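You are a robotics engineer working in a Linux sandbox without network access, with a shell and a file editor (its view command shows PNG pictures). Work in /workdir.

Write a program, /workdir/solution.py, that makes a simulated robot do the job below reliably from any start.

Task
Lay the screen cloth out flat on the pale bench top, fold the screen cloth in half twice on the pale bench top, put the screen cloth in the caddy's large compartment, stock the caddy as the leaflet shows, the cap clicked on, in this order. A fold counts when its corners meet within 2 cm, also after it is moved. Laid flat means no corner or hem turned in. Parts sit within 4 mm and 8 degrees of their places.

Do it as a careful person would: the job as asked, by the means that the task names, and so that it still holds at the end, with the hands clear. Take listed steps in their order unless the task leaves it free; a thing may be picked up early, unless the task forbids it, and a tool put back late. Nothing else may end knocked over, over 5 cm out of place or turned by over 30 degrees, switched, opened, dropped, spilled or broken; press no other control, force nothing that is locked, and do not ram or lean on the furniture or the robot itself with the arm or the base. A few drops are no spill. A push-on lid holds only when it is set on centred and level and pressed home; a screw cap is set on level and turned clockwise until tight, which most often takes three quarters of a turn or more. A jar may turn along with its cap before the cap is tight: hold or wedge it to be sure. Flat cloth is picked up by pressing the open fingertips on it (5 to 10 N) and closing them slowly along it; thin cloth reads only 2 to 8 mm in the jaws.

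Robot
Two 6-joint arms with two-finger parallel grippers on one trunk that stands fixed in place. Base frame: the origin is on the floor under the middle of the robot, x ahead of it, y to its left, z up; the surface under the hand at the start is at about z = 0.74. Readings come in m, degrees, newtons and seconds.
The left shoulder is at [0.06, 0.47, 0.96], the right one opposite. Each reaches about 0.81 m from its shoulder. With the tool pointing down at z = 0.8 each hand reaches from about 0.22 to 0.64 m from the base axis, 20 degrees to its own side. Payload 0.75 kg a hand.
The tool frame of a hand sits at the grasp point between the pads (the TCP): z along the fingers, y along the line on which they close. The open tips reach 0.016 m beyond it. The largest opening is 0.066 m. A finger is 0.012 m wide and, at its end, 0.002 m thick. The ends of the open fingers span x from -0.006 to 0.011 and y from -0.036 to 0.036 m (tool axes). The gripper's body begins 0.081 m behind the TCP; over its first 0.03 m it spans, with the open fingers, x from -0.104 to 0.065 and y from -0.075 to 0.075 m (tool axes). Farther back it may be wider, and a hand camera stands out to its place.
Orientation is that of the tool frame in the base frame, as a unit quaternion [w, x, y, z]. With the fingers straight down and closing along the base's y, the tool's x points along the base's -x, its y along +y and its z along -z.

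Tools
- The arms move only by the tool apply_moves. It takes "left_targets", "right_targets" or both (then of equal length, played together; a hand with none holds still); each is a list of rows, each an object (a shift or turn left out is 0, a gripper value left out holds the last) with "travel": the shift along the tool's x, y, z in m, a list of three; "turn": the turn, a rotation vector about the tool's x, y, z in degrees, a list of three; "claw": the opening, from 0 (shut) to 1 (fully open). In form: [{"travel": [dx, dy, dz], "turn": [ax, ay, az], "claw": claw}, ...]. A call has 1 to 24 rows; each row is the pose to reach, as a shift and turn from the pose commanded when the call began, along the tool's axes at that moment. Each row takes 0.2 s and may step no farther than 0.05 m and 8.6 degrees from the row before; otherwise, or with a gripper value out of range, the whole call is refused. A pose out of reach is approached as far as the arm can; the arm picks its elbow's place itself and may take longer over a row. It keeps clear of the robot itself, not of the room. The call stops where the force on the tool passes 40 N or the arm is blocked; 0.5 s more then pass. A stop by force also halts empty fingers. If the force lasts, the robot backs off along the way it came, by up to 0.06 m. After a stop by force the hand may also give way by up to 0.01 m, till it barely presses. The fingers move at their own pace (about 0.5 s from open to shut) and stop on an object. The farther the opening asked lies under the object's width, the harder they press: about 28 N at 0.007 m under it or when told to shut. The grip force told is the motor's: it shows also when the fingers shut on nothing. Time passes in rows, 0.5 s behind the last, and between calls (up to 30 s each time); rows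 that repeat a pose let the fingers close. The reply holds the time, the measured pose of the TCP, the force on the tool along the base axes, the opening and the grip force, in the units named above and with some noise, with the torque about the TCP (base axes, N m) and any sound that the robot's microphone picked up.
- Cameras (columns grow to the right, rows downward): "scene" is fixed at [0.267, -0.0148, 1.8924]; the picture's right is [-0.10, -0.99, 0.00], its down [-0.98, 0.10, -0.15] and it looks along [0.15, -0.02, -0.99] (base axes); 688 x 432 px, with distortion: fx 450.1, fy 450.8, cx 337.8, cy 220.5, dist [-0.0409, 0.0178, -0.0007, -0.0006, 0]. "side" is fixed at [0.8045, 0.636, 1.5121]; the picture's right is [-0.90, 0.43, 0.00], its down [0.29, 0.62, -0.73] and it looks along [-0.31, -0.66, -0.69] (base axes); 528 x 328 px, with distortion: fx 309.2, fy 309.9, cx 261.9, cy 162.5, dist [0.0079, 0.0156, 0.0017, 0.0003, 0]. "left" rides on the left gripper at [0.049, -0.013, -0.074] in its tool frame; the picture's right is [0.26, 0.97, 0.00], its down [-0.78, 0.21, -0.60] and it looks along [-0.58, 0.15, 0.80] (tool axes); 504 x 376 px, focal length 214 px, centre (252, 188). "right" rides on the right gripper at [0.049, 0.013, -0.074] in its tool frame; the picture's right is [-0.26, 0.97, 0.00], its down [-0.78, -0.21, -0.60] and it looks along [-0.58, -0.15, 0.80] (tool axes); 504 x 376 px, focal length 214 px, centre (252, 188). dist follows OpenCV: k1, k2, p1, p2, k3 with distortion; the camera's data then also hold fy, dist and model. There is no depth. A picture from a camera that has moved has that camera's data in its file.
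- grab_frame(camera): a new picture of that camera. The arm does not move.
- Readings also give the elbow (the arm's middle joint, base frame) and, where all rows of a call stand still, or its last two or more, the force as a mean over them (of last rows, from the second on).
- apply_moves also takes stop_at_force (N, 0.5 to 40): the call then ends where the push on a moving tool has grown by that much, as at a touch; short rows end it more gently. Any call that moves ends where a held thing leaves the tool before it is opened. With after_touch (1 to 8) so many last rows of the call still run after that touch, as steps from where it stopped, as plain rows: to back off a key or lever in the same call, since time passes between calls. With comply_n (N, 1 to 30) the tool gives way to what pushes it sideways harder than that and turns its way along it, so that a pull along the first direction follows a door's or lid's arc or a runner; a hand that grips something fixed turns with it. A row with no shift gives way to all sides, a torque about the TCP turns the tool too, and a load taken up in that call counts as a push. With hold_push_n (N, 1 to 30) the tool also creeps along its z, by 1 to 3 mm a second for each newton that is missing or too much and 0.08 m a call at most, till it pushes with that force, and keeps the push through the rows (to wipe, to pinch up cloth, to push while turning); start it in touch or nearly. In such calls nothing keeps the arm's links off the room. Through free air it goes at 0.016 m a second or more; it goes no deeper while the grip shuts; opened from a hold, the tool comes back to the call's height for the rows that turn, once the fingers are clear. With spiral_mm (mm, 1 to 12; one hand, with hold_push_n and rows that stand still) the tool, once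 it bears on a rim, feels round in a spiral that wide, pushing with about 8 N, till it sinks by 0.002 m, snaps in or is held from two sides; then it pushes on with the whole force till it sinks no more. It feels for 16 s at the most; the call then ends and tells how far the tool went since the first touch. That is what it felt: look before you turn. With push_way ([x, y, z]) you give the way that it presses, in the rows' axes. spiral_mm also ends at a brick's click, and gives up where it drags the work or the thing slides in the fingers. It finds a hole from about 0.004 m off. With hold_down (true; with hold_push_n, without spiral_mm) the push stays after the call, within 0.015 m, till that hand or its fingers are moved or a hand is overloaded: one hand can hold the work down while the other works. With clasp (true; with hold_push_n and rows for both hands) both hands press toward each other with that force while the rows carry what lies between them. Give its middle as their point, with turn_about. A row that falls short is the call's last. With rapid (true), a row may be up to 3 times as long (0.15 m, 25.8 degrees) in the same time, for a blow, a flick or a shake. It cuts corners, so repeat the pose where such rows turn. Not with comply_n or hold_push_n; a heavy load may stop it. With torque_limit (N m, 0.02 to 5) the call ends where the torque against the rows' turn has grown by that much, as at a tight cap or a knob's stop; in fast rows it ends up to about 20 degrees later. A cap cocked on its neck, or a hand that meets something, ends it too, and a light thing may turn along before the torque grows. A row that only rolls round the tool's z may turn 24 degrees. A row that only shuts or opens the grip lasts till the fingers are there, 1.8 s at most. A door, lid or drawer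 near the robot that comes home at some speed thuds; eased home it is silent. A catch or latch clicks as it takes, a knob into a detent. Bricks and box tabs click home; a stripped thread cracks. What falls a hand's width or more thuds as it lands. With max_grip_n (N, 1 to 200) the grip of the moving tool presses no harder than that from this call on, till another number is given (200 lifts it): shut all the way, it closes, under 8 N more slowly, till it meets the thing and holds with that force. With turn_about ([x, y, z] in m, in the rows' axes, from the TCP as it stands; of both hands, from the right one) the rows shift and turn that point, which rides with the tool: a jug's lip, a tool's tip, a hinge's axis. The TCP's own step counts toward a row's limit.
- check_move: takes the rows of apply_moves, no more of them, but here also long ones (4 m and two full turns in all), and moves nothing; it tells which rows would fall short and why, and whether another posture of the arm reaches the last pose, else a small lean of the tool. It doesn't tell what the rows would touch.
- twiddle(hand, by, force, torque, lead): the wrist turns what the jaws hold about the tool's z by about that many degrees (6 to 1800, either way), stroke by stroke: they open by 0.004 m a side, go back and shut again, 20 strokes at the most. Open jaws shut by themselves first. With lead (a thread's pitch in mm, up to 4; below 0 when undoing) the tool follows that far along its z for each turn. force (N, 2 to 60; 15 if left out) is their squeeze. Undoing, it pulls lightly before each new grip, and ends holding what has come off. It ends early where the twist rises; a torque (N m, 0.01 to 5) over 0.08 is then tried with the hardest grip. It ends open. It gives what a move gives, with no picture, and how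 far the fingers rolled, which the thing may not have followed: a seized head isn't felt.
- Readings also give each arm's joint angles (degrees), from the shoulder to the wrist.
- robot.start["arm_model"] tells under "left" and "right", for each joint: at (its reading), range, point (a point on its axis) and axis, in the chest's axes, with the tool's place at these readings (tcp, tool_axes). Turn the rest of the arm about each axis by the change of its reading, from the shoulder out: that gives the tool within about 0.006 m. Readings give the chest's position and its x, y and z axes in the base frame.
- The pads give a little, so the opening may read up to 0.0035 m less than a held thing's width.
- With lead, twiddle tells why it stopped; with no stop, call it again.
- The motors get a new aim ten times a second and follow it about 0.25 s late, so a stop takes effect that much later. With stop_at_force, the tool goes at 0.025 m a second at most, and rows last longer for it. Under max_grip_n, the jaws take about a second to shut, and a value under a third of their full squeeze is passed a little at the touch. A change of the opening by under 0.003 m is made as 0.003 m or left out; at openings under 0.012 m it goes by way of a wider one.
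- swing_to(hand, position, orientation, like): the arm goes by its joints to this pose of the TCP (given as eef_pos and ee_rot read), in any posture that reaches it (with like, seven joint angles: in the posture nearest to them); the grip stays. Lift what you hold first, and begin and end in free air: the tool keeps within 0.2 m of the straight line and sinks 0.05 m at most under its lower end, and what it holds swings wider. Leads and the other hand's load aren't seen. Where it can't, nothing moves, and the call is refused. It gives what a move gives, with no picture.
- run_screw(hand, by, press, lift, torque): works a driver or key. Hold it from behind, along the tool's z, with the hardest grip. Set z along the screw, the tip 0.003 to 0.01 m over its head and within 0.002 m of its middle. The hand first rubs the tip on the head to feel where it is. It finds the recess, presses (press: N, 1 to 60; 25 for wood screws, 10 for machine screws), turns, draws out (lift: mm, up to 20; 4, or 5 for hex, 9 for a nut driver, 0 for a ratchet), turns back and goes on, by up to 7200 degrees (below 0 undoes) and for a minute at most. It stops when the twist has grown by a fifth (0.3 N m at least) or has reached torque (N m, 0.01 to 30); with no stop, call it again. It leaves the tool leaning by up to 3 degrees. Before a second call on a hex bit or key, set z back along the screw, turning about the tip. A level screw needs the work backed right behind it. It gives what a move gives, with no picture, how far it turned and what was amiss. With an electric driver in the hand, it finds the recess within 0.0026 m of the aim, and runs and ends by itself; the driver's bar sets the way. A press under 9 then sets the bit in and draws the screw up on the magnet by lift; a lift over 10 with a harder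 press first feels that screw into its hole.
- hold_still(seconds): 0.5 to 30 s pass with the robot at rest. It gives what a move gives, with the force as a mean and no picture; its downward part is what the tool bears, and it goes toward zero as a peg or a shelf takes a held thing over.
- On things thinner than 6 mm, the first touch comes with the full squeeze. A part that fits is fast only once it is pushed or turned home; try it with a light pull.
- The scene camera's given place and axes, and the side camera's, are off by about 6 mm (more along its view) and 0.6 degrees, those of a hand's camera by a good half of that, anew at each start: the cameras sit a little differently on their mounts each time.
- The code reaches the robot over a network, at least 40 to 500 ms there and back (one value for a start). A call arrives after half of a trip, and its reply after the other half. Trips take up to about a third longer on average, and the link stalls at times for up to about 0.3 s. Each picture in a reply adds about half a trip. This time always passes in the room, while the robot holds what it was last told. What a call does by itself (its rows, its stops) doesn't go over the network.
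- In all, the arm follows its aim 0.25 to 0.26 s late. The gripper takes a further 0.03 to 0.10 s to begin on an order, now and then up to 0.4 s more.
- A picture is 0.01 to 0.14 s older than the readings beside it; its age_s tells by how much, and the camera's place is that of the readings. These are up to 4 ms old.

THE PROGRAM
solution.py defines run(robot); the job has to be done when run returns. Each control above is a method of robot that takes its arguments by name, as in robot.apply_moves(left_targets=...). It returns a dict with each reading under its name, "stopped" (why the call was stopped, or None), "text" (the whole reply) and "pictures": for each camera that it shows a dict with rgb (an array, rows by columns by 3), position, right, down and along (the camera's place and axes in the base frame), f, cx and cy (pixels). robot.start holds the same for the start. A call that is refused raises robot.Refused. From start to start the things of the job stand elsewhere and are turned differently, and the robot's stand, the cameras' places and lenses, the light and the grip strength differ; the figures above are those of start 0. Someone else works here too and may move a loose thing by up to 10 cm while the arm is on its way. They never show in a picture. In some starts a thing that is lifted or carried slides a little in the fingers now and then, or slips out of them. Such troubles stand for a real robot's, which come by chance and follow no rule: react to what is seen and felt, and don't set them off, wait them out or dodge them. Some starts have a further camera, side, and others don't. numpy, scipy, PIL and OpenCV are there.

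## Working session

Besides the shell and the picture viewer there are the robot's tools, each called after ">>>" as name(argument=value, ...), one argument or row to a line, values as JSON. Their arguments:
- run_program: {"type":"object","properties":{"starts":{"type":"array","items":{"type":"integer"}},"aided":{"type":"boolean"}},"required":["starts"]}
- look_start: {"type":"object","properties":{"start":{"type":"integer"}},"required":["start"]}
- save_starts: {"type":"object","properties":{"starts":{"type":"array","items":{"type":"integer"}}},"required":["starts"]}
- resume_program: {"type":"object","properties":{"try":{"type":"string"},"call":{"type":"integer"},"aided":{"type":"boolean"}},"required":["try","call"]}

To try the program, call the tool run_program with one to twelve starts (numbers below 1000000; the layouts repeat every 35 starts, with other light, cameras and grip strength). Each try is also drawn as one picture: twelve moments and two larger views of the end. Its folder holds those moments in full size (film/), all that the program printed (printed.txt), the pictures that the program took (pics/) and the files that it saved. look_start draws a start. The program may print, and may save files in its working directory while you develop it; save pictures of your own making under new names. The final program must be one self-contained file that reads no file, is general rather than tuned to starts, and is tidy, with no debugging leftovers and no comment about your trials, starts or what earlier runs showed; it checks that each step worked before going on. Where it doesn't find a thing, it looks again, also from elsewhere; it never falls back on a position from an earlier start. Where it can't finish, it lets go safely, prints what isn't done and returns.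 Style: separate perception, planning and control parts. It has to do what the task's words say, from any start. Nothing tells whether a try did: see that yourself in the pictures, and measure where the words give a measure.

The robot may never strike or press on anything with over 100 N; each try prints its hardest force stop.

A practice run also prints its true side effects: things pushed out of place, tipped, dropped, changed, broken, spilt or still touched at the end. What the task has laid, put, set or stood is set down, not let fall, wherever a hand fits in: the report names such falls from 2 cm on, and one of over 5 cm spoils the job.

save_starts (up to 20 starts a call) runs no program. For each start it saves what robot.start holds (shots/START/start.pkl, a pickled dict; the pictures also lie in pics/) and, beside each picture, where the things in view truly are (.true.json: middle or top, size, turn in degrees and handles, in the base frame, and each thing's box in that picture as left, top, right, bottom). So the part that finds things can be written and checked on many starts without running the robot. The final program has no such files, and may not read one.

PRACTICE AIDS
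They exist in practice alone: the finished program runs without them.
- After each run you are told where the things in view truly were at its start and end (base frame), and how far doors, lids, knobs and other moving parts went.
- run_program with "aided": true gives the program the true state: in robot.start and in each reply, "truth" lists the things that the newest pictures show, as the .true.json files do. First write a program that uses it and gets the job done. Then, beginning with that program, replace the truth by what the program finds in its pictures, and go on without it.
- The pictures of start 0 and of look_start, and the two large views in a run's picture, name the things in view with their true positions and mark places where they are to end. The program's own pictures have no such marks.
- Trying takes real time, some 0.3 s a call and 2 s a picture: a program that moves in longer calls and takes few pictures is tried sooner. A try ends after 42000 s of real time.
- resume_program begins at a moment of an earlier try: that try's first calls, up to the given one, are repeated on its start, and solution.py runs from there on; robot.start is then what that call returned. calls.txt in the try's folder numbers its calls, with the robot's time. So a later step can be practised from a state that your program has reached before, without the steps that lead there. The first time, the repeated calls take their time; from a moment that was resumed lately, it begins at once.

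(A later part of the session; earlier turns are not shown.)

View /workdir/view/a.png

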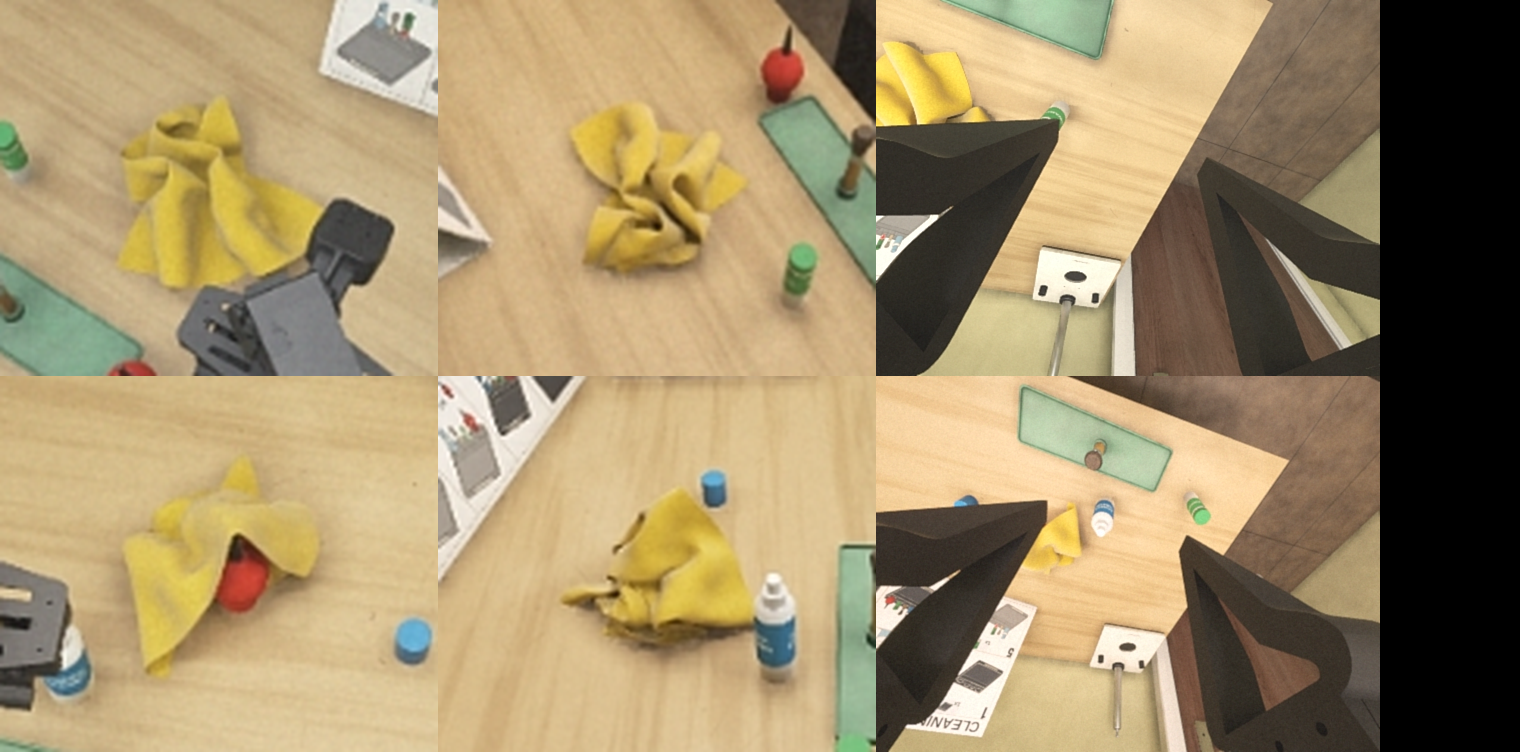

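```bash
cd /workdir/runs; for s in 6 21; do echo == $s; grep -E "take|MISHAP|DID|set |area|Trouble|TROUBLE" 051_start$s/log.txt | sed -E 's/sides.*//' | cut -c1-190 | awk 'NR<=6 || NR>26 || '$s'==6' | head -32; done; cat ../src/32_plan_parts.py | sed -n 1,196p
```

```text
== 6
[68 t161] take air bulb left 0 285 15 seen ([328.3, 130.3, 740.0], 0, 0.87) TRUE([325.0, 134.0] foot 740.0 tilt 0)
[84 t191] set [346.0, 512.0, 740.0] TRUE([339.0, 514.0] foot 740.0 tilt 0)
[87 t198] f0 area 0.302 
[97 t232] DID strip
[103 t242] f1 area 0.362 
[118 t283] DID shallow away gap 373
[128 t310] take pump cap left 22 0 345 seen ([543.7, 173.2, 740.0], 0, 0.47) TRUE([532.0, 177.0] foot 740.0 tilt 0)
[144 t340] set [546.0, 512.0, 740.0] TRUE([545.0, 516.0] foot 740.0 tilt 0)
[147 t347] f2 area 0.485 
[160 t384] DID shallow towards gap 252
[168 t401] f3 area 0.928 
[183 t441] DID deep away gap 267 flap 33
[192 t456] f4 area 0.780 
[199 t478] DID pull
[204 t487] f5 area 0.880 
[211 t507] DID pull
[216 t517] f6 area 0.827 
[224 t539] DID pull
[229 t548] f7 area 0.936 
[236 t570] DID pull
[241 t579] f8 area 0.898 
[249 t602] DID pull
[254 t611] f9 area 0.970 
[261 t632] DID pull
[266 t642] f10 area 0.930 
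[274 t664] DID pull
[279 t674] f11 area 0.962 
[293 t714] DID deep towards gap 272 flap 31
[301 t726] f12 area 0.791 
[308 t746] DID pull
[313 t755] f13 area 0.965 
[320 t774] DID pull
== 21
[48 t105] take air bulb left 12 285 0 seen None TRUE([559.0, 123.0] foot 740.0 tilt 0)
[48 t105] MISHAP the air bulb is not where it was
[54 t118] take air bulb left 22 285 0 seen None TRUE([559.0, 123.0] foot 740.0 tilt 0)
[54 t118] MISHAP the air bulb is not where it was
[60 t132] take air bulb left 30 285 330 seen None TRUE([559.0, 123.0] foot 740.0 tilt 0)
[60 t132] MISHAP the air bulb is not where it was
[137 t312] take pump cap left 38 315 315 seen ([534.9, -21.0, 740.0], 0, 0.57) TRUE([535.0, -17.0] foot 740.0 tilt 0)
[154 t342] set [534.0, 460.0, 740.0] TRUE([538.0, 463.0] foot 740.0 tilt 0)
[157 t348] f1 area 0.338 
[172 t379] DID shallow away gap 364
[182 t392] f2 area 0.436 
[195 t432] DID shallow towards gap 221
[205 t453] f3 area 0.729 
[218 t498] DID shallow towards gap 217
[228 t514] f4 area 0.680 
[241 t550] DID shallow away gap 216
[250 t562] f5 area 0.893 
[265 t606] DID deep towards gap 258 flap 34
[276 t623] f6 area 0.876 
[283 t644] DID pull
[290 t653] f7 area 0.919 
[297 t674] DID pull
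[304 t682] f8 area 0.994 
[311 t702] DID pull
[318 t711] f9 area 0.983 
[325 t732] DID pull
[332 t740] f10 area 0.991 
[339 t761] DID slide
[346 t770] f11 area 0.988 
[359 t807] DID deep towards gap 265 flap 32
[369 t818] f12 area 0.883 
[376 t839] DID pull


# ======================================================================================
# Planning: taking a part from one place to another
# ======================================================================================

PADS = np.array([TIP[0], 0.0, 0.0])          # midway between the pads, in tool axes
CARRY_Z = BENCH_Z + 0.044                    # a foot at this height passes over the tray and the caddy
OVER_CADDY_Z = BENCH_Z + 0.053


def wide_opening(part):
    return min(part.grip_width + 0.022, FULL_OPENING)


def narrow_opening(part):
    return min(max(part.grip_width + 0.012, 0.03), FULL_OPENING)


def grasp_pose(sighting, yaw, lean):
    """The hand on a part. The lean is that against the part's axis; on a lying part the yaw is 0 or 180."""
    frame = np.eye(3) if sighting.standing else rot_z(heading(sighting.axis)) @ rot_y(sighting.tilt)
    axes = frame @ hand_axes(yaw, lean)
    pose = Pose(sighting.at(sighting.part.grip_height) - axes @ PADS, axes)
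    floor = (sighting.balls() @ [0, 0, 1, -1]).min()
    too_low = floor + 0.002 - (pose.tip[2] - 0.005 * abs(axes[2, 0]))
    return pose.shifted(axes[:, 2] * max(too_low, 0) / axes[2, 2])


def drawn_back(pose, z=SAFE_Z - 0.012):
    """The pose from which the hand comes in along its fingers, with its tips above all that stands near."""
    shift = pose.axes[:, 2] * max(z - pose.tip[2], 0.04) / min(pose.axes[2, 2], -0.5)
    return pose.shifted(np.minimum(shift, [0.02, 1, 1]))


def grasp_cost(errors, pose, opening, solids, cloth):
    """What speaks against a grasp and the way to it; None if it cannot be made."""
    way = [Pose(place, pose.axes) for place in np.linspace(pose.place, drawn_back(pose).place, 5)]
    spare = min(reach_left(errors, step) for step in (way[0], way[-1], pose.shifted(UP * 0.05)))
    if spare < 2:
        return None
    balls = np.vstack([hand_balls(step, opening) for step in way])
    room = clearance(balls, solids)
    if room < 0.002 or (pose.point(HAND_BALLS[:, :3])[:, 2] - HAND_BALLS[:, 3]).min() < BENCH_Z + 0.006:
        return None
    fingers = pose.point(TIP + np.outer([-1, 1], [0, opening / 2, 0]))
    on_cloth = max(cloth.depth(fingers).max() + 0.012, 0) if cloth else 0
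    twist = wrap(heading(-pose.axes[:, 0]) - heading(pose.place - SHOULDER[errors.side]))
    return (max(0.02 - room, 0) / 0.01) ** 2 + (max(12 - spare, 0) / 10) ** 2 + on_cloth / 0.01 + (twist / 120) ** 2


def grasps(errors, sighting, lean, opening, solids, cloth=None):
    """The costs and the yaws of the grasps with a given lean, best first."""
    yaws = range(0, 360, 15) if sighting.standing else [0 if lean > 0 else 180]
    costs = [(grasp_cost(errors, grasp_pose(sighting, yaw, lean), opening, solids, cloth), yaw) for yaw in yaws]
    return sorted(option for option in costs if option[0] is not None)


def can_turn(errors, start, goal):
    """Whether the wrist can follow from one pose to the other with a part that is kept level."""
    return all(reach_left(errors, pose) > 1.5 for pose in level_path(errors.side, start, goal, [])[::2])


@dataclass
class Transfer:
    """How one hand takes a part and where it brings it."""
    side: str
    lean: float
    take_yaw: float
    goal: Sighting
    put_yaw: float
    cost: float


def plan_transfer(errors, bench, sighting, goals, failed=()):
    """The best way to take a part to the first of the goals that can be reached; None if none can."""
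    part, solids = sighting.part, bench.solids(without=[sighting.part])
    to_stand = bool(goals) and goals[0].standing
    leans = part.leans if sighting.standing else (52, 58, -48, -54) if to_stand else (90, -90, 70, -70, 110, -110, 52, -52, 128)
    takes = []
    for lean in leans:
        tries = sum((plan.side, plan.lean) == (errors.side, lean) for plan in failed)
        for cost, yaw in grasps(errors, sighting, lean, wide_opening(part), solids, bench.cloth)[:6]:
            hand = grasp_pose(sighting, yaw, lean)
            lifted = raising_path(errors, hand, sighting, solids) if to_stand and not sighting.standing else [hand.shifted(UP * 0.044)]
            takes += [(lean, yaw, cost + 2 * tries, lifted[-1])] if lifted else []
    for goal in goals if takes else ():
        on_bottle = goal.foot[2] > CARRY_Z
        around_goal = bench.solids(without=[part, BOTTLE]) if on_bottle else solids
        puts = {lean: grasps(errors, goal, lean, narrow_opening(part), around_goal) for lean in {take[0] for take in takes}}
        plans = [(Transfer(errors.side, lean, yaw, goal, put_yaw, cost + put_cost + (lean / (11 if on_bottle else 40)) ** 2), hand)
                 for lean, yaw, cost, hand in takes for put_cost, put_yaw in puts[lean]]
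        for plan, hand in sorted(plans, key=lambda item: item[0].cost)[:80]:
            if can_turn(errors, hand, grasp_pose(goal, plan.put_yaw, plan.lean).shifted(UP * 0.044)):
                return plan
    return None


def raising_path(errors, hand, held, solids):
    """A way to lift a lying part and stand it upright in the air; None if there is none."""
    raised = hand.shifted(UP * 0.045)
    upright = Sighting(held.part, at_height(raised.point(PADS), CARRY_Z), UP)
    goals = [pose_to_put(hand, held, upright, yaw) for yaw in range(0, 360, 20)]
    for goal in sorted(goals, key=lambda goal: length(turn_vector(hand.axes.T @ goal.axes))):
        path = straight(raised, goal, 0.08) if reach_left(errors, goal) > 6 else []
        if path and all(reach_left(errors, pose) > 1 and clearance(loaded_balls(hand, held, pose), solids) > 0.003
                        for pose in path[::-2]):
            return straight(hand, raised, 0.08) + path
    return None


def loaded_balls(hand, held, pose):
    """A hand and the part that it holds, when the hand has gone to another pose."""
    return np.vstack([hand_balls(pose, held.part.grip_width), held.carried(hand, pose).balls()])


def pose_to_put(hand, held, goal, yaw):
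    """The hand's pose that brings the part it holds upright to a goal, with the fingers closing across the yaw."""
    across = unit(np.cross(hand.axes[:, 1], held.axis))
    now = np.array([across, np.cross(held.axis, across), held.axis]).T
    axes = rot_z(yaw) @ now.T @ hand.axes
    return Pose(goal.foot - axes @ hand.local(held.foot), axes)


def level_path(side, start, goal, vias, speed=0.16):
    """Poses that turn only about the upright while the hand goes by way of some places."""
    swivel = lambda pose: wrap(heading(pose.axes[:, 1]) - 90 - heading(pose.place - SHOULDER[side]))
    turn = swivel(goal) - swivel(start) + heading(goal.place - SHOULDER[side]) - heading(start.place - SHOULDER[side])
    places = np.array([start.place, *vias, goal.place])
    way = np.r_[0, np.cumsum(length(np.diff(places, axis=0)) + 1e-6)]
    rest = turn_vector((rot_z(turn) @ start.axes).T @ goal.axes)
    count = int(max(way[-1] / (speed * ROW_TIME), abs(turn) / 7) * 1.6) + 2
    return [Pose(np.array([np.interp(t * way[-1], way, column) for column in places.T]),
                 rot_z(t * turn) @ start.axes @ turn_matrix(t * rest)) for t in eased(count)]


def carry_path(errors, hand, held, goal, solids):
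    """A way for a hand with a part: low, round what stands in the way, else over it. None if there is none."""
    solids = [solid for solid in solids if solid.top > CARRY_Z]
    room = lambda pose: clearance(loaded_balls(hand, held, pose), solids)
    ends = [(end.place, min(room(end) - 0.001, 0.002)) for end in (hand, goal)]

    def fits(path, margin):
        return all(reach_left(errors, pose) > 0.5 and
                   room(pose) > min(margin, *(least + 0.4 * length(pose.place - place) for place, least in ends))
                   for pose in path[len(path) // 2::2] + path[:len(path) // 2:2])

    z = max(hand.place[2], goal.place[2])
    detour = lambda via: length(via - hand.place) + length(via - goal.place)
    vias = sorted((np.array([x, y, z]) for x in np.arange(0.28, 0.67, 0.048) for y in np.arange(-0.62, 0.5, 0.06)), key=detour)
    over = hand.place[2] + SAFE_Z - 0.02 - held.foot[2]
    routes = [[]] + [[via] for via in vias[:70]] + [[at_height(hand.place, over), at_height(goal.place, over)]]
    for margin, route in itertools.product((0.018, 0.006), routes):
        path = level_path(errors.side, hand, goal, route)
        if fits(path, margin):
            return path
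    return None


def free_spots(bench, part, keep_out, cost):
    """Places on the bench where a part could stand with room for a hand round it, cheapest first."""
    spots = np.array([bench.place(back, right) for back in np.arange(0.06, 0.42, 0.02) for right in np.arange(0.07, 1.11, 0.02)])
    solids = bench.solids(without=[part])
    room = np.min([solid.beside(spots) - (0.025 if solid.top < CARRY_Z else 0.045) for solid in solids], 0)
    free = room > part.grip_width / 2
    for solid in keep_out:
        free &= solid.beside(spots) > 0
    if bench.cloth:
        free &= bench.cloth.depth(spots) < -0.06
    spots = spots[free][np.argsort(cost(spots[free]) - 2 * np.minimum(room[free], 0.05))]
    chosen = []
    for spot in spots:
        if len(chosen) < 8 and all(length(spot - other) > 0.035 for other in chosen):
            chosen.append(spot)
    return [resting(part, spot, BENCH_Z) for spot in chosen]


def plan_shift(errors, bench, sighting, keep_out, cost):
    """How to stand a part on the cheapest free spot; else how to lay it where it can be stood up. None if neither works."""
    part, failed = sighting.part, bench.failed[sighting.part]
    too_far = lambda side, spots, slack: 20 * np.maximum(abs(length(spots - SHOULDER[side][:2]) - 0.44) - slack, 0)
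    for side in SIDES:
        goals = free_spots(bench, part, keep_out, lambda spots: cost(spots) + too_far(side, spots, 0.17))
        plan = plan_transfer(errors[side], bench, sighting, goals, failed)
        if plan:
            return plan
    for side in () if sighting.standing else SIDES:
        spots = free_spots(bench, part, [], lambda spots: length(spots - sighting.middle[:2]) + too_far(side, spots, 0.06))
        for spot, bearing in itertools.product(spots, range(0, 360, 45)):
            goal = resting(part, spot.foot, BENCH_Z, bearing)
            plan = plan_transfer(errors[side], bench, sighting, [goal], failed)
            if plan and plan_transfer(errors[side], bench, goal, [spot]):
                return plan
    return None
```

```bash
cd /workdir/dev; python3 - <<'EOF'
from ed import *
rep('62_part_jobs.py','''    """Stand the parts aside that are in the way of the work on the cloth."""
    left_out = []
    for _ in range(12):
        survey(rig, bench)
        in_way = [part for part in bench.in_the_way() if part not in left_out]''','''    """Stand the parts aside that are in the way of the work on the cloth. One that the cloth covers has to wait."""
    left_out, patience = [], {part: len(plans) + 2 for part, plans in bench.failed.items()}
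    for _ in range(12):
        survey(rig, bench)
        in_way = [part for part in bench.in_the_way() if part not in left_out and len(bench.failed[part]) < patience[part]]''')
sub('dev/t10.py',('>950','>1200'),('>1150','>1400'))
EOF
python3 build.py dbg.py t10.py; python3 d10.py 2>&1 | grep -c "caddy True"
```

```text
5
```

>>> run_program(
  starts=[6,12,21,23,25,26,27,28,30,31,32,34],
  aided=true,
)

```text
start 6: the program ran to its end; ended at 1212 s after 487 calls; force stops 0; side effects: none; picture: runs/066_start6/film.png
truly, at the start (base frame, m): screen cloth middle [0.532, 0.207, 0.76], its own corners [[0.629, 0.241, 0.752], [0.568, 0.267, 0.741], [0.42, 0.227, 0.743], [0.575, 0.079, 0.751]], 31% lying open; pale bench top top [0.645, -0.04, 0.74], turned 90.0 degrees; caddy's large compartment top [0.464, -0.335, 0.744], turned -90.0 degrees; screen cleaner middle [0.271, 0.382, 0.799], turned 157.0 degrees; dusting brush middle [0.33, 0.285, 0.8], turned -90.0 degrees; swab tube middle [0.45, 0.365, 0.785], turned 156.0 degrees; air bulb middle [0.325, 0.134, 0.801], turned -21.0 degrees; supplies tray middle [0.33, 0.28, 0.749], turned -90.0 degrees; cleaning caddy middle [0.5, -0.335, 0.758], turned -90.0 degrees
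truly, at the end (base frame, m): screen cloth middle [0.394, -0.041, 0.743], its own corners [[0.493, 0.078, 0.748], [0.497, 0.078, 0.741], [0.406, -0.197, 0.741], [0.407, -0.194, 0.743]], 48% lying open; pale bench top top [0.645, -0.04, 0.74], turned 90.0 degrees; caddy's large compartment top [0.464, -0.335, 0.744], turned -90.0 degrees; screen cleaner middle [0.271, 0.382, 0.799], turned 157.0 degrees; dusting brush middle [0.33, 0.285, 0.8], turned -90.0 degrees; swab tube middle [0.45, 0.365, 0.785], turned 156.0 degrees; air bulb middle [0.342, 0.516, 0.801], turned 65.0 degrees; pump cap middle [0.521, 0.515, 0.755], turned 171.0 degrees; supplies tray middle [0.33, 0.28, 0.749], turned -90.0 degrees

start 12: the program ran to its end; ended at 1330 s after 629 calls; force stops 0; side effects: none; picture: runs/066_start12/film.png
truly, at the start (base frame, m): screen cloth middle [0.503, 0.07, 0.759], its own corners [[0.599, 0.104, 0.755], [0.54, 0.095, 0.741], [0.407, 0.105, 0.743], [0.541, -0.035, 0.742]], 24% lying open; pale bench top top [0.645, -0.14, 0.74], turned 90.0 degrees; caddy's large compartment top [0.464, -0.435, 0.744], turned -90.0 degrees; screen cleaner middle [0.412, 0.32, 0.799], turned 67.0 degrees; dusting brush middle [0.33, 0.185, 0.8], turned -90.0 degrees; swab tube middle [0.43, 0.211, 0.785], turned -136.0 degrees; air bulb middle [0.306, -0.098, 0.801], turned 3.0 degrees; pump cap middle [0.275, 0.187, 0.755], turned 57.0 degrees; supplies tray middle [0.33, 0.18, 0.749], turned -90.0 degrees; cleaning caddy middle [0.5, -0.435, 0.758], turned -90.0 degrees
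truly, at the end (base frame, m): screen cloth middle [0.399, -0.096, 0.743], its own corners [[0.375, -0.256, 0.741], [0.525, -0.002, 0.741], [0.53, 0.008, 0.741], [0.399, -0.257, 0.744]], 51% lying open; pale bench top top [0.645, -0.14, 0.74], turned 90.0 degrees; caddy's large compartment top [0.464, -0.435, 0.744], turned -90.0 degrees; screen cleaner middle [0.412, 0.32, 0.799], turned 67.0 degrees; dusting brush middle [0.329, 0.194, 0.8], turned -86.0 degrees; swab tube middle [0.486, 0.414, 0.785], turned -178.0 degrees; air bulb middle [0.319, 0.417, 0.801], turned 3.0 degrees; pump cap middle [0.275, 0.187, 0.755], turned 57.0 degrees; supplies tray middle [0.329, 0.189, 0.749], turned -89.0 degrees

start 21: the program ran to its end; ended at 192 s after 96 calls; force stops 0; side effects: none; picture: runs/066_start21/film.png
truly, at the start (base frame, m): screen cloth middle [0.585, 0.149, 0.774], its own corners [[0.683, 0.144, 0.745], [0.622, 0.161, 0.741], [0.483, 0.164, 0.741], [0.573, 0.072, 0.764]], 19% lying open; pale bench top top [0.695, -0.09, 0.74], turned 90.0 degrees; caddy's large compartment top [0.514, -0.385, 0.744], turned -90.0 degrees; screen cleaner middle [0.466, 0.236, 0.799], turned 12.0 degrees; dusting brush middle [0.369, 0.205, 0.8], turned -94.0 degrees; swab tube middle [0.408, 0.392, 0.785], turned -117.0 degrees; air bulb middle [0.559, 0.123, 0.801], turned -115.0 degrees; pump cap middle [0.535, -0.017, 0.755], turned -63.0 degrees; supplies tray middle [0.369, 0.2, 0.749], turned -94.0 degrees
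truly, at the end (base frame, m): screen cloth middle [0.585, 0.149, 0.774], its own corners [[0.683, 0.144, 0.745], [0.622, 0.161, 0.741], [0.483, 0.164, 0.741], [0.573, 0.072, 0.764]], 19% lying open; pale bench top top [0.695, -0.09, 0.74], turned 90.0 degrees; caddy's large compartment top [0.514, -0.385, 0.744], turned -90.0 degrees; screen cleaner middle [0.466, 0.236, 0.799], turned 12.0 degrees; dusting brush middle [0.369, 0.205, 0.8], turned -94.0 degrees; swab tube middle [0.408, 0.392, 0.785], turned -117.0 degrees; air bulb middle [0.559, 0.123, 0.801], turned -115.0 degrees; pump cap middle [0.502, 0.462, 0.755], turned -50.0 degrees; supplies tray middle [0.369, 0.2, 0.749], turned -94.0 degrees

start 23: the program ran to its end; ended at 1414 s after 678 calls; force stops 0; side effects: none; picture: runs/066_start23/film.png
truly, at the start (base frame, m): screen cloth middle [0.434, 0.211, 0.759], its own corners [[0.535, 0.227, 0.753], [0.468, 0.253, 0.741], [0.368, 0.291, 0.743], [0.44, 0.08, 0.742]], 26% lying open; pale bench top top [0.595, -0.09, 0.74], turned 90.0 degrees; caddy's large compartment top [0.414, -0.385, 0.744], turned -90.0 degrees; screen cleaner middle [0.37, 0.041, 0.799], turned 70.0 degrees; dusting brush middle [0.265, 0.25, 0.8], turned -88.0 degrees; swab tube middle [0.369, 0.384, 0.785], turned 10.0 degrees; air bulb middle [0.421, 0.297, 0.801], turned -167.0 degrees; pump cap middle [0.316, 0.369, 0.755], turned 144.0 degrees; supplies tray middle [0.266, 0.245, 0.749], turned -88.0 degrees; caddy leaflet middle [0.779, -0.082, 0.873], turned -96.0 degrees; cleaning caddy middle [0.45, -0.385, 0.758], turned -90.0 degrees
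truly, at the end (base frame, m): screen cloth middle [0.409, -0.38, 0.748], its own corners [[0.475, -0.308, 0.754], [0.47, -0.306, 0.745], [0.467, -0.302, 0.746], [0.472, -0.303, 0.745]], 26% lying open; pale bench top top [0.595, -0.09, 0.74], turned 90.0 degrees; caddy's large compartment top [0.414, -0.385, 0.744], turned -90.0 degrees; screen cleaner middle [0.552, -0.309, 0.803], turned 49.0 degrees; dusting brush middle [0.335, -0.05, 0.796], turned -85.0 degrees; swab tube middle [0.369, 0.384, 0.785], turned 10.0 degrees; air bulb middle [0.454, 0.467, 0.801], turned -138.0 degrees; pump cap middle [0.552, -0.309, 0.852], turned -6.0 degrees; supplies tray middle [0.265, 0.245, 0.749], turned -88.0 degrees

start 25: the program ran to its end; ended at 1231 s after 653 calls; force stops 0; side effects: none; picture: runs/066_start25/film.png
truly, at the start (base frame, m): screen cloth middle [0.532, 0.21, 0.762], its own corners [[0.637, 0.179, 0.75], [0.595, 0.22, 0.741], [0.477, 0.302, 0.741], [0.563, 0.14, 0.741]], 25% lying open; pale bench top top [0.645, -0.09, 0.74], turned 90.0 degrees; caddy's large compartment top [0.464, -0.385, 0.744], turned -90.0 degrees; screen cleaner middle [0.472, 0.315, 0.8], turned 57.0 degrees; dusting brush middle [0.329, 0.242, 0.8], turned -92.0 degrees; swab tube middle [0.492, 0.125, 0.785], turned -173.0 degrees; air bulb middle [0.394, 0.019, 0.801], turned 157.0 degrees; pump cap middle [0.422, 0.381, 0.755], turned 161.0 degrees; supplies tray middle [0.329, 0.237, 0.749], turned -92.0 degrees; cleaning caddy middle [0.5, -0.385, 0.758], turned -90.0 degrees
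truly, at the end (base frame, m): screen cloth middle [0.462, -0.375, 0.749], its own corners [[0.517, -0.283, 0.761], [0.528, -0.311, 0.747], [0.53, -0.31, 0.745], [0.529, -0.308, 0.751]], 28% lying open; pale bench top top [0.645, -0.09, 0.74], turned 90.0 degrees; caddy's large compartment top [0.464, -0.385, 0.744], turned -90.0 degrees; screen cleaner middle [0.603, -0.309, 0.803], turned -20.0 degrees; dusting brush middle [0.603, -0.357, 0.8], turned -134.0 degrees; swab tube middle [0.603, -0.4, 0.789], turned -143.0 degrees; air bulb middle [0.603, -0.457, 0.805], turned -173.0 degrees; pump cap middle [0.603, -0.309, 0.852], turned 25.0 degrees; cleaning caddy middle [0.5, -0.385, 0.758], turned -90.0 degrees; grey barrel plug middle [0.53, -0.558, 0.745], turned 90.0 degrees; caddy leaflet middle [0.825, -0.087, 0.873], turned -83.0 degrees; red banana plug middle [0.527, -0.578, 0.745], turned 90.0 degrees; grey test lead middle [0.72, -0.558, 0.742]; yellow banana plug middle [0.527, -0.598, 0.745], turned 90.0 degrees; red test lead middle [0.72, -0.578, 0.742]; black banana plug middle [0.527, -0.618, 0.745], turned 90.0 degrees

start 26: the program ran to its end; ended at 1431 s after 674 calls; force stops 0; side effects: none; picture: runs/066_start26/film.png
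truly, at the start (base frame, m): screen cloth middle [0.519, 0.275, 0.761], its own corners [[0.626, 0.253, 0.75], [0.586, 0.287, 0.741], [0.459, 0.374, 0.742], [0.515, 0.193, 0.741]], 23% lying open; pale bench top top [0.645, -0.04, 0.74], turned 90.0 degrees; caddy's large compartment top [0.464, -0.335, 0.744], turned -90.0 degrees; screen cleaner middle [0.27, 0.394, 0.799], turned -34.0 degrees; dusting brush middle [0.33, 0.285, 0.8], turned -90.0 degrees; swab tube middle [0.273, 0.091, 0.785], turned 179.0 degrees; air bulb middle [0.436, 0.095, 0.801], turned -47.0 degrees; pump cap middle [0.271, 0.293, 0.755], turned -131.0 degrees; supplies tray middle [0.33, 0.28, 0.749], turned -90.0 degrees; cleaning caddy middle [0.5, -0.335, 0.758], turned -90.0 degrees
truly, at the end (base frame, m): screen cloth middle [0.464, -0.326, 0.749], its own corners [[0.527, -0.249, 0.747], [0.529, -0.253, 0.745], [0.53, -0.259, 0.763], [0.525, -0.257, 0.764]], 26% lying open; pale bench top top [0.645, -0.04, 0.74], turned 90.0 degrees; caddy's large compartment top [0.464, -0.335, 0.744], turned -90.0 degrees; screen cleaner middle [0.603, -0.259, 0.803], turned -139.0 degrees; dusting brush middle [0.364, -0.061, 0.796], turned -126.0 degrees; swab tube middle [0.329, 0.521, 0.785], turned -106.0 degrees; air bulb middle [0.447, 0.519, 0.801], turned 13.0 degrees; pump cap middle [0.603, -0.259, 0.852], turned -107.0 degrees; supplies tray middle [0.32, 0.277, 0.749], turned -96.0 degrees

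start 27: the program ran to its end; ended at 1098 s after 611 calls; force stops 0; side effects: none; picture: runs/066_start27/film.png
truly, at the start (base frame, m): screen cloth middle [0.459, 0.219, 0.758], its own corners [[0.565, 0.179, 0.744], [0.526, 0.215, 0.741], [0.438, 0.328, 0.741], [0.43, 0.159, 0.752]], 28% lying open; pale bench top top [0.645, -0.14, 0.74], turned 90.0 degrees; caddy's large compartment top [0.464, -0.435, 0.744], turned -90.0 degrees; screen cleaner middle [0.461, 0.073, 0.799], turned 40.0 degrees; dusting brush middle [0.306, 0.167, 0.8], turned -89.0 degrees; swab tube middle [0.478, 0.357, 0.753], turned -48.0 degrees; air bulb middle [0.3, 0.013, 0.801], turned 105.0 degrees; pump cap middle [0.393, 0.311, 0.755], turned 146.0 degrees; supplies tray middle [0.306, 0.162, 0.749], turned -89.0 degrees
truly, at the end (base frame, m): screen cloth middle [0.456, -0.424, 0.748], its own corners [[0.518, -0.348, 0.752], [0.52, -0.347, 0.75], [0.525, -0.352, 0.745], [0.517, -0.353, 0.752]], 27% lying open; pale bench top top [0.645, -0.14, 0.74], turned 90.0 degrees; caddy's large compartment top [0.464, -0.435, 0.744], turned -90.0 degrees; screen cleaner middle [0.603, -0.359, 0.803], turned -20.0 degrees; dusting brush middle [0.603, -0.407, 0.8], turned -89.0 degrees; swab tube middle [0.603, -0.45, 0.789], turned -26.0 degrees; air bulb middle [0.602, -0.507, 0.805], turned 135.0 degrees; pump cap middle [0.603, -0.359, 0.852], turned 177.0 degrees; cleaning caddy middle [0.5, -0.435, 0.758], turned -90.0 degrees; grey barrel plug middle [0.53, -0.608, 0.745], turned 90.0 degrees; red banana plug middle [0.527, -0.628, 0.745], turned 90.0 degrees; grey test lead middle [0.72, -0.608, 0.742]; caddy leaflet middle [0.807,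 -0.12, 0.873], turned -92.0 degrees; yellow banana plug middle [0.527, -0.648, 0.745], turned 90.0 degrees; red test lead middle [0.72, -0.628, 0.742]; yellow test lead middle [0.72, -0.648, 0.742]

start 28: the program ran to its end; ended at 1346 s after 605 calls; force stops 0; side effects: none; picture: runs/066_start28/film.png
truly, at the start (base frame, m): screen cloth middle [0.45, 0.219, 0.759], its own corners [[0.567, 0.187, 0.748], [0.516, 0.22, 0.741], [0.453, 0.331, 0.741], [0.411, 0.175, 0.745]], 26% lying open; pale bench top top [0.645, -0.09, 0.74], turned 90.0 degrees; caddy's large compartment top [0.464, -0.385, 0.744], turned -90.0 degrees; screen cleaner middle [0.512, 0.28, 0.799], turned 106.0 degrees; dusting brush middle [0.33, 0.235, 0.8], turned -90.0 degrees; swab tube middle [0.306, 0.135, 0.789], turned 32.0 degrees; air bulb middle [0.311, 0.313, 0.805], turned 121.0 degrees; pump cap middle [0.471, 0.352, 0.755], turned -177.0 degrees; supplies tray middle [0.33, 0.23, 0.749], turned -90.0 degrees
truly, at the end (base frame, m): screen cloth middle [0.421, -0.068, 0.742], its own corners [[0.529, 0.089, 0.741], [0.282, 0.056, 0.741], [0.29, -0.226, 0.744], [0.545, -0.206, 0.741]], 94% lying open; pale bench top top [0.645, -0.09, 0.74], turned 90.0 degrees; caddy's large compartment top [0.464, -0.385, 0.744], turned -90.0 degrees; screen cleaner middle [0.522, 0.387, 0.799], turned 46.0 degrees; dusting brush middle [0.33, 0.235, 0.8], turned -90.0 degrees; swab tube middle [0.34, 0.466, 0.785], turned 92.0 degrees; air bulb middle [0.311, 0.313, 0.805], turned 121.0 degrees; pump cap middle [0.486, 0.468, 0.755], turned -162.0 degrees; supplies tray middle [0.33, 0.23, 0.749], turned -90.0 degrees

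start 30: the program ran to its end; ended at 1364 s after 632 calls; force stops 0; side effects: none; picture: runs/066_start30/film.png
truly, at the start (base frame, m): screen cloth middle [0.436, 0.107, 0.76], its own corners [[0.542, 0.073, 0.744], [0.504, 0.118, 0.741], [0.404, 0.185, 0.741], [0.376, -0.015, 0.742]], 31% lying open; pale bench top top [0.645, -0.14, 0.74], turned 90.0 degrees; caddy's large compartment top [0.464, -0.435, 0.744], turned -90.0 degrees; screen cleaner middle [0.459, 0.184, 0.799], turned -49.0 degrees; dusting brush middle [0.33, 0.185, 0.8], turned -90.0 degrees; swab tube middle [0.315, 0.36, 0.785], turned 113.0 degrees; air bulb middle [0.289, -0.012, 0.801], turned -164.0 degrees; pump cap middle [0.385, 0.195, 0.755], turned -146.0 degrees; supplies tray middle [0.33, 0.18, 0.749], turned -90.0 degrees
truly, at the end (base frame, m): screen cloth middle [0.45, -0.119, 0.743], its own corners [[0.267, -0.025, 0.747], [0.362, -0.293, 0.752], [0.615, -0.224, 0.741], [0.521, 0.036, 0.741]], 94% lying open; pale bench top top [0.645, -0.14, 0.74], turned 90.0 degrees; caddy's large compartment top [0.464, -0.435, 0.744], turned -90.0 degrees; screen cleaner middle [0.467, 0.337, 0.799], turned 21.0 degrees; dusting brush middle [0.329, 0.187, 0.8], turned -85.0 degrees; swab tube middle [0.315, 0.36, 0.785], turned 113.0 degrees; air bulb middle [0.542, 0.417, 0.801], turned -180.0 degrees; pump cap middle [0.425, 0.419, 0.755], turned -101.0 degrees; supplies tray middle [0.328, 0.182, 0.749], turned -89.0 degrees

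start 31: the program ran to its end; ended at 1345 s after 638 calls; force stops 0; side effects: none; picture: runs/066_start31/film.png
truly, at the start (base frame, m): screen cloth middle [0.43, 0.144, 0.76], its own corners [[0.538, 0.116, 0.754], [0.482, 0.168, 0.741], [0.39, 0.232, 0.742], [0.359, 0.028, 0.741]], 26% lying open; pale bench top top [0.645, -0.14, 0.74], turned 90.0 degrees; caddy's large compartment top [0.464, -0.435, 0.744], turned -90.0 degrees; screen cleaner middle [0.528, 0.086, 0.799], turned 174.0 degrees; dusting brush middle [0.32, 0.204, 0.8], turned -90.0 degrees; swab tube middle [0.284, 0.364, 0.785], turned 49.0 degrees; air bulb middle [0.423, -0.087, 0.801], turned 106.0 degrees; pump cap middle [0.287, 0.031, 0.755], turned 123.0 degrees; supplies tray middle [0.32, 0.199, 0.749], turned -90.0 degrees
truly, at the end (base frame, m): screen cloth middle [0.39, -0.109, 0.744], its own corners [[0.409, -0.264, 0.743], [0.405, -0.258, 0.754], [0.485, 0.013, 0.744], [0.487, 0.012, 0.741]], 47% lying open; pale bench top top [0.645, -0.14, 0.74], turned 90.0 degrees; caddy's large compartment top [0.464, -0.435, 0.744], turned -90.0 degrees; screen cleaner middle [0.527, 0.413, 0.799], turned -141.0 degrees; dusting brush middle [0.317, 0.208, 0.8], turned -91.0 degrees; swab tube middle [0.284, 0.364, 0.785], turned 49.0 degrees; air bulb middle [0.444, 0.334, 0.801], turned -178.0 degrees; pump cap middle [0.386, 0.414, 0.755], turned 168.0 degrees; supplies tray middle [0.317, 0.204, 0.749], turned -91.0 degrees

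start 32: the program ran to its end; ended at 1313 s after 717 calls; force stops 0; side effects: none; picture: runs/066_start32/film.png
truly, at the start (base frame, m): screen cloth middle [0.527, 0.184, 0.762], its own corners [[0.618, 0.213, 0.748], [0.561, 0.225, 0.741], [0.455, 0.269, 0.741], [0.572, 0.102, 0.741]], 21% lying open; pale bench top top [0.695, -0.04, 0.74], turned 90.0 degrees; caddy's large compartment top [0.514, -0.335, 0.744], turned -90.0 degrees; screen cleaner middle [0.425, 0.173, 0.799], turned -172.0 degrees; dusting brush middle [0.364, 0.297, 0.8], turned -89.0 degrees; swab tube middle [0.467, 0.118, 0.785], turned 13.0 degrees; air bulb middle [0.464, 0.37, 0.801], turned -18.0 degrees; pump cap middle [0.348, 0.206, 0.759], turned 77.0 degrees; supplies tray middle [0.364, 0.292, 0.749], turned -89.0 degrees; cleaning caddy middle [0.55, -0.335, 0.758], turned -90.0 degrees
truly, at the end (base frame, m): screen cloth middle [0.517, -0.325, 0.748], its own corners [[0.585, -0.253, 0.751], [0.583, -0.256, 0.745], [0.584, -0.258, 0.762], [0.586, -0.252, 0.752]], 25% lying open; pale bench top top [0.695, -0.04, 0.74], turned 90.0 degrees; caddy's large compartment top [0.514, -0.335, 0.744], turned -90.0 degrees; screen cleaner middle [0.653, -0.259, 0.803], turned 162.0 degrees; dusting brush middle [0.652, -0.307, 0.8], turned -135.0 degrees; swab tube middle [0.653, -0.35, 0.789], turned -3.0 degrees; air bulb middle [0.653, -0.406, 0.805], turned -85.0 degrees; pump cap middle [0.653, -0.259, 0.852], turned -60.0 degrees; cleaning caddy middle [0.55, -0.335, 0.758], turned -90.0 degrees; caddy leaflet middle [0.837, -0.041, 0.873], turned -89.0 degrees; grey barrel plug middle [0.58, -0.508, 0.745], turned 90.0 degrees; red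 banana plug middle [0.577, -0.528, 0.745], turned 90.0 degrees; grey test lead middle [0.77, -0.508, 0.742]; yellow banana plug middle [0.577, -0.548, 0.745], turned 90.0 degrees; red test lead middle [0.77, -0.528, 0.742]; black banana plug middle [0.577, -0.568, 0.745], turned 90.0 degrees

start 34: the program ran to its end; ended at 1234 s after 644 calls; force stops 0; side effects: none; picture: runs/066_start34/film.png
truly, at the start (base frame, m): screen cloth middle [0.405, 0.182, 0.759], its own corners [[0.52, 0.177, 0.751], [0.469, 0.191, 0.741], [0.329, 0.273, 0.741], [0.393, 0.117, 0.763]], 28% lying open; pale bench top top [0.595, -0.09, 0.74], turned 90.0 degrees; caddy's large compartment top [0.414, -0.385, 0.744], turned -90.0 degrees; screen cleaner middle [0.433, 0.293, 0.799], turned 132.0 degrees; dusting brush middle [0.275, 0.239, 0.8], turned -89.0 degrees; swab tube middle [0.369, 0.324, 0.785], turned 145.0 degrees; air bulb middle [0.434, 0.119, 0.801], turned 108.0 degrees; pump cap middle [0.347, 0.09, 0.755], turned 10.0 degrees; supplies tray middle [0.275, 0.234, 0.749], turned -89.0 degrees; caddy leaflet middle [0.758, -0.06, 0.873], turned -80.0 degrees
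truly, at the end (base frame, m): screen cloth middle [0.293, -0.105, 0.75], its own corners [[0.369, -0.162, 0.741], [0.258, 0.077, 0.742], [0.442, -0.061, 0.745], [0.277, -0.215, 0.747]], 49% lying open; pale bench top top [0.595, -0.09, 0.74], turned 90.0 degrees; caddy's large compartment top [0.414, -0.385, 0.744], turned -90.0 degrees; screen cleaner middle [0.355, 0.344, 0.799], turned 148.0 degrees; dusting brush middle [0.275, 0.239, 0.8], turned -89.0 degrees; swab tube middle [0.337, 0.465, 0.785], turned -170.0 degrees; air bulb middle [0.593, 0.463, 0.801], turned -163.0 degrees; pump cap middle [0.295, 0.402, 0.755], turned 70.0 degrees; supplies tray middle [0.275, 0.234, 0.749], turned -89.0 degrees
```

```bash
cd /workdir/dev; python3 sum5.py 066 60 | cut -c1-520; cat > f.sh <<'EOF'
cd /workdir/runs; for d in $(ls -d $1_start* | sort -t t -k3 -n); do echo "== $d"; grep -E "STEP|LAYERS|MISHAP (fold|put)|Trouble|Error" $d/log.txt | sed -E 's/^\[[0-9]+ //; s/ +/ /g; s/\[ /[/g; s/t[0-9]+\] LAYERS/   /; s/share.*//' | cut -c1-140; done
EOF
bash f.sh 066
```

```text
6 | t198 0:30 1:131 2:1X29 3:Sa30 4:St82 5:Dt72 6:p90/24 7:p94/23 8:p95/23 9:p99/23 10:k98/9 11:Dt77 12:p88 13:p94/7F 14:p92/9 15:p89 16:p91/10 17:p91/10 18:Dt70 19:p81 20:p94/14 21:p98/14 22:p99/14 23:k99/8F 24:99/8F DONE t1118
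12 | t133 0:22 1:131 2:Sa29 3:125 4:St58 5:127 6:134 7:144 8:X43 9:X43 10:X42 11:St42 12:Sa83 13:Dt70 14:p72 15:p82 16:p82 17:p94/12 18:p96/13 19:k95/12 20:k95/12 21:Dt71 22:p90/13 23:p93/11 24:p97/12 25:k97/12 26:k97/10 27:Flip74 28:Da72 29:p89 30:p95/12 31:p97/12 32:p98/12 33:k98/6F 34:98/7F DONE t1280
21 | t191 0:XXX14
23 | t183 0:26 1:137 2:St34 3:139 4:St42 5:Sa81 6:St76 7:Sa85 8:Dt74 9:p92/13 10:p92/14 11:p92/12 12:p92/13 13:p96/12 14:Da75 15:p96/12 16:p96/12 17:p97/11 18:k97/7 19:Flip80 20:Dt79 21:p91/10 22:p97/6 23:p97/7 24:k97/6F 25:98/6F DONE t1027
25 | t223 0:21 1:136 2:Sa47 3:St86 4:Da76 5:p88 6:p98/8F 7:k98/5F 8:98/5F DONE t538
26 | t184 0:21 1:152 2:Sa48 3:X47 4:X48 5:X48 6:St45 7:Sa48 8:St46 9:St49 10:St41 11:Sa37 12:St42 13:Sa38 14:St42 15:St76 16:Da69 17:p86 18:p96/12 19:p97/11 20:k96/6F 21:96/5F DONE t1036
27 | t253 0:27 1:127 2:Sa38 3:St80 4:Dt64 5:p92/6 6:p94/4 7:p96/5 8:p98/5F 9:98/5F DONE t542
28 | t220 0:24 1:129 2:Sa39 3:St73 4:Sa92/7 5:p94/6 6:p95/6 7:p95/7 8:p94/5 9:Dt77 10:p96/5 11:p97/5 12:p99/5F 13:99/5F DONE t653
30 | t260 0:36 1:127 2:St62 3:Sa39 4:St86 5:Da72 6:p90/15 7:p91/9 8:p97/17 9:k96/26 10:k96/23 11:Dt76 12:p88 13:p96/30 14:p95/30 15:p96/30 16:k96/28 17:Flip76 18:X71 19:Da47 20:Sa40 21:St33 22:Sa53 23:St82 24:Da76 25:p75 26:p83 27:p86 28:p92/18 29:p92/17 30:p94/19 31:k94/19
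31 | t213 0:27 1:X29 2:Sa38 3:St71 4:Da73 5:p92/11 6:p95/13 7:p96/20 8:p97/14 9:p98/11 10:k98/6F 11:98/6F DONE t568
32 | t243 0:X19 1:129 2:131 3:Sa30 4:Sa30 5:St80 6:Dt72 7:p89 8:p97/10 9:p98/10 10:p98/10 11:k98/5F 12:98/5F DONE t687
34 | t314 0:32 1:137 2:St34 3:Sa39 4:Sa38 5:St81 6:Da78 7:p81 8:p86 9:p82 10:p88 11:p88 12:p90/13 13:sl95/21 14:k95/12 15:k95/11 16:Dt76 17:p82 18:p98/7F 19:k98/7F 20:k98/6F 21:98/7F DONE t948
== 066_start6
t1118] STEP lay the cloth out flat True [294.7, 296.4]
t1168] STEP fold it in half True [150.7, 296.5]
t1199] MISHAP fold it in half again the fingers have not caught the cloth
== 066_start12
t1280] STEP lay the cloth out flat True [294.5, 294.8]
t1326] STEP fold it in half False [149.8, 303.6]
t1326] MISHAP fold it in half the cloth does not lie as it should
== 066_start21
 raise Trouble("no hand can get at the cloth")
<run_path>.Trouble: no hand can get at the cloth
== 066_start23
t1027] STEP lay the cloth out flat True [290.8, 297.5]
t1077] STEP fold it in half True [148.0, 301.0]
    u [141 151 152 147] v [73 68 74 79] z [3 1 1 9] max 14 top 0.758 
t1166] STEP fold it in half again True [155.6, 155.9]
    u [141 151 152 147] v [73 68 74 79] z [3 1 1 9] max 14 top 0.758 
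    u [146 150 149 143] v [77 75 79 82] z [5 6 5 14] max 13 top 0.759 
t1195] STEP put it in the caddy True [151.4, 153.1]
    u [146 150 149 143] v [77 75 79 82] z [5 6 5 14] max 13 top 0.759 
== 066_start25
t538] STEP lay the cloth out flat True [294.6, 295.8]
t586] STEP fold it in half True [151.1, 296.3]
    u [136 139 172 148] v [72 69 63 71] z [1 1 3 6] max 37 top 0.761 
t686] STEP fold it in half again True [148.8, 171.1]
    u [136 139 172 148] v [72 69 63 71] z [1 1 3 6] max 37 top 0.761 
    u [146 145 173 148] v [69 67 56 68] z [5 7 21 11] max 34 top 0.767 
t716] STEP put it in the caddy True [148.1, 168.8]
    u [146 145 173 148] v [69 67 56 68] z [5 7 21 11] max 34 top 0.767 
== 066_start26
t1036] STEP lay the cloth out flat True [292.2, 298.0]
t1079] STEP fold it in half True [149.0, 295.0]
    u [138 150 144 142] v [68 66 58 69] z [1 3 22 22] max 24 top 0.764 
t1167] STEP fold it in half again True [150.5, 154.7]
    u [138 150 144 142] v [68 66 58 69] z [1 3 22 22] max 24 top 0.764 
    u [143 147 139 137] v [71 70 67 72] z [5 7 24 23] max 20 top 0.765 
t1195] STEP put it in the caddy True [150.8, 150.9]
    u [143 147 139 137] v [71 70 67 72] z [5 7 24 23] max 20 top 0.765 
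== 066_start27
t542] STEP lay the cloth out flat True [295.8, 297.7]
t582] STEP fold it in half True [149.6, 298.2]
    u [139 149 146 143] v [73 65 64 63] z [1 6 8 9] max 14 top 0.752 
t668] STEP fold it in half again True [152.6, 153.7]
    u [139 149 146 143] v [73 65 64 63] z [1 6 8 9] max 14 top 0.752 
    u [146 151 150 145] v [66 61 59 58] z [5 10 12 12] max 11 top 0.757 
t696] STEP put it in the caddy True [150.8, 153.7]
    u [146 151 150 145] v [66 61 59 58] z [5 10 12 12] max 11 top 0.757 
== 066_start28
t653] STEP lay the cloth out flat True [296.8, 297.8]
t699] STEP fold it in half True [149.8, 298.0]
t731] MISHAP fold it in half again the fingers have not caught the cloth
== 066_start30
== 066_start31
t568] STEP lay the cloth out flat True [292.4, 299.8]
t611] STEP fold it in half False [152.5, 306.7]
t611] MISHAP fold it in half the cloth does not lie as it should
t900] STEP lay the cloth out flat True [293.3, 297.7]
t942] STEP fold it in half True [151.1, 299.7]
t1006] MISHAP fold it in half again the fingers have not caught the cloth
t1265] STEP lay the cloth out flat True [295.5, 296.1]
t1307] STEP fold it in half True [148.5, 297.1]
t1333] MISHAP fold it in half again the fingers have not caught the cloth
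== 066_start32
t687] STEP lay the cloth out flat True [294.0, 296.0]
t728] STEP fold it in half True [149.7, 297.6]
    u [127 149 153 146] v [57 69 68 69] z [1 5 9 20] max 29 top 0.763 
t811] STEP fold it in half again True [151.9, 152.9]
    u [127 149 153 146] v [57 69 68 69] z [1 5 9 20] max 29 top 0.763 
    u [148 151 152 146] v [69 71 71 70] z [5 11 13 22] max 17 top 0.766 
t838] STEP put it in the caddy True [150.0, 151.5]
    u [148 151 152 146] v [69 71 71 70] z [5 11 13 22] max 17 top 0.766 
== 066_start34
t948] STEP lay the cloth out flat True [294.5, 297.5]
t989] STEP fold it in half True [151.4, 302.7]
t1016] MISHAP fold it in half again the fingers have not caught the cloth
    u [147 217 134 140] v [123 -8 -65 21] z [10 1 12 25] max 188 top 0.767 
t1112] STEP fold it in half again True [207.3, 219.7]
    u [147 217 134 140] v [123 -8 -65 21] z [10 1 12 25] max 188 top 0.767 
t1115] MISHAP put it in the caddy the hands have no way to do that with the cloth
    u [148 217 133 140] v [122 -9 -66 20] z [10 1 12 25] max 188 top 0.767 
t1116] MISHAP put it in the caddy the hands have no way to do that with the cloth
    u [148 217 134 140] v [122 -9 -66 21] z [10 1 12 25] max 188 top 0.767 
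t1120] MISHAP put it in the caddy the hands have no way to do that with the cloth
```

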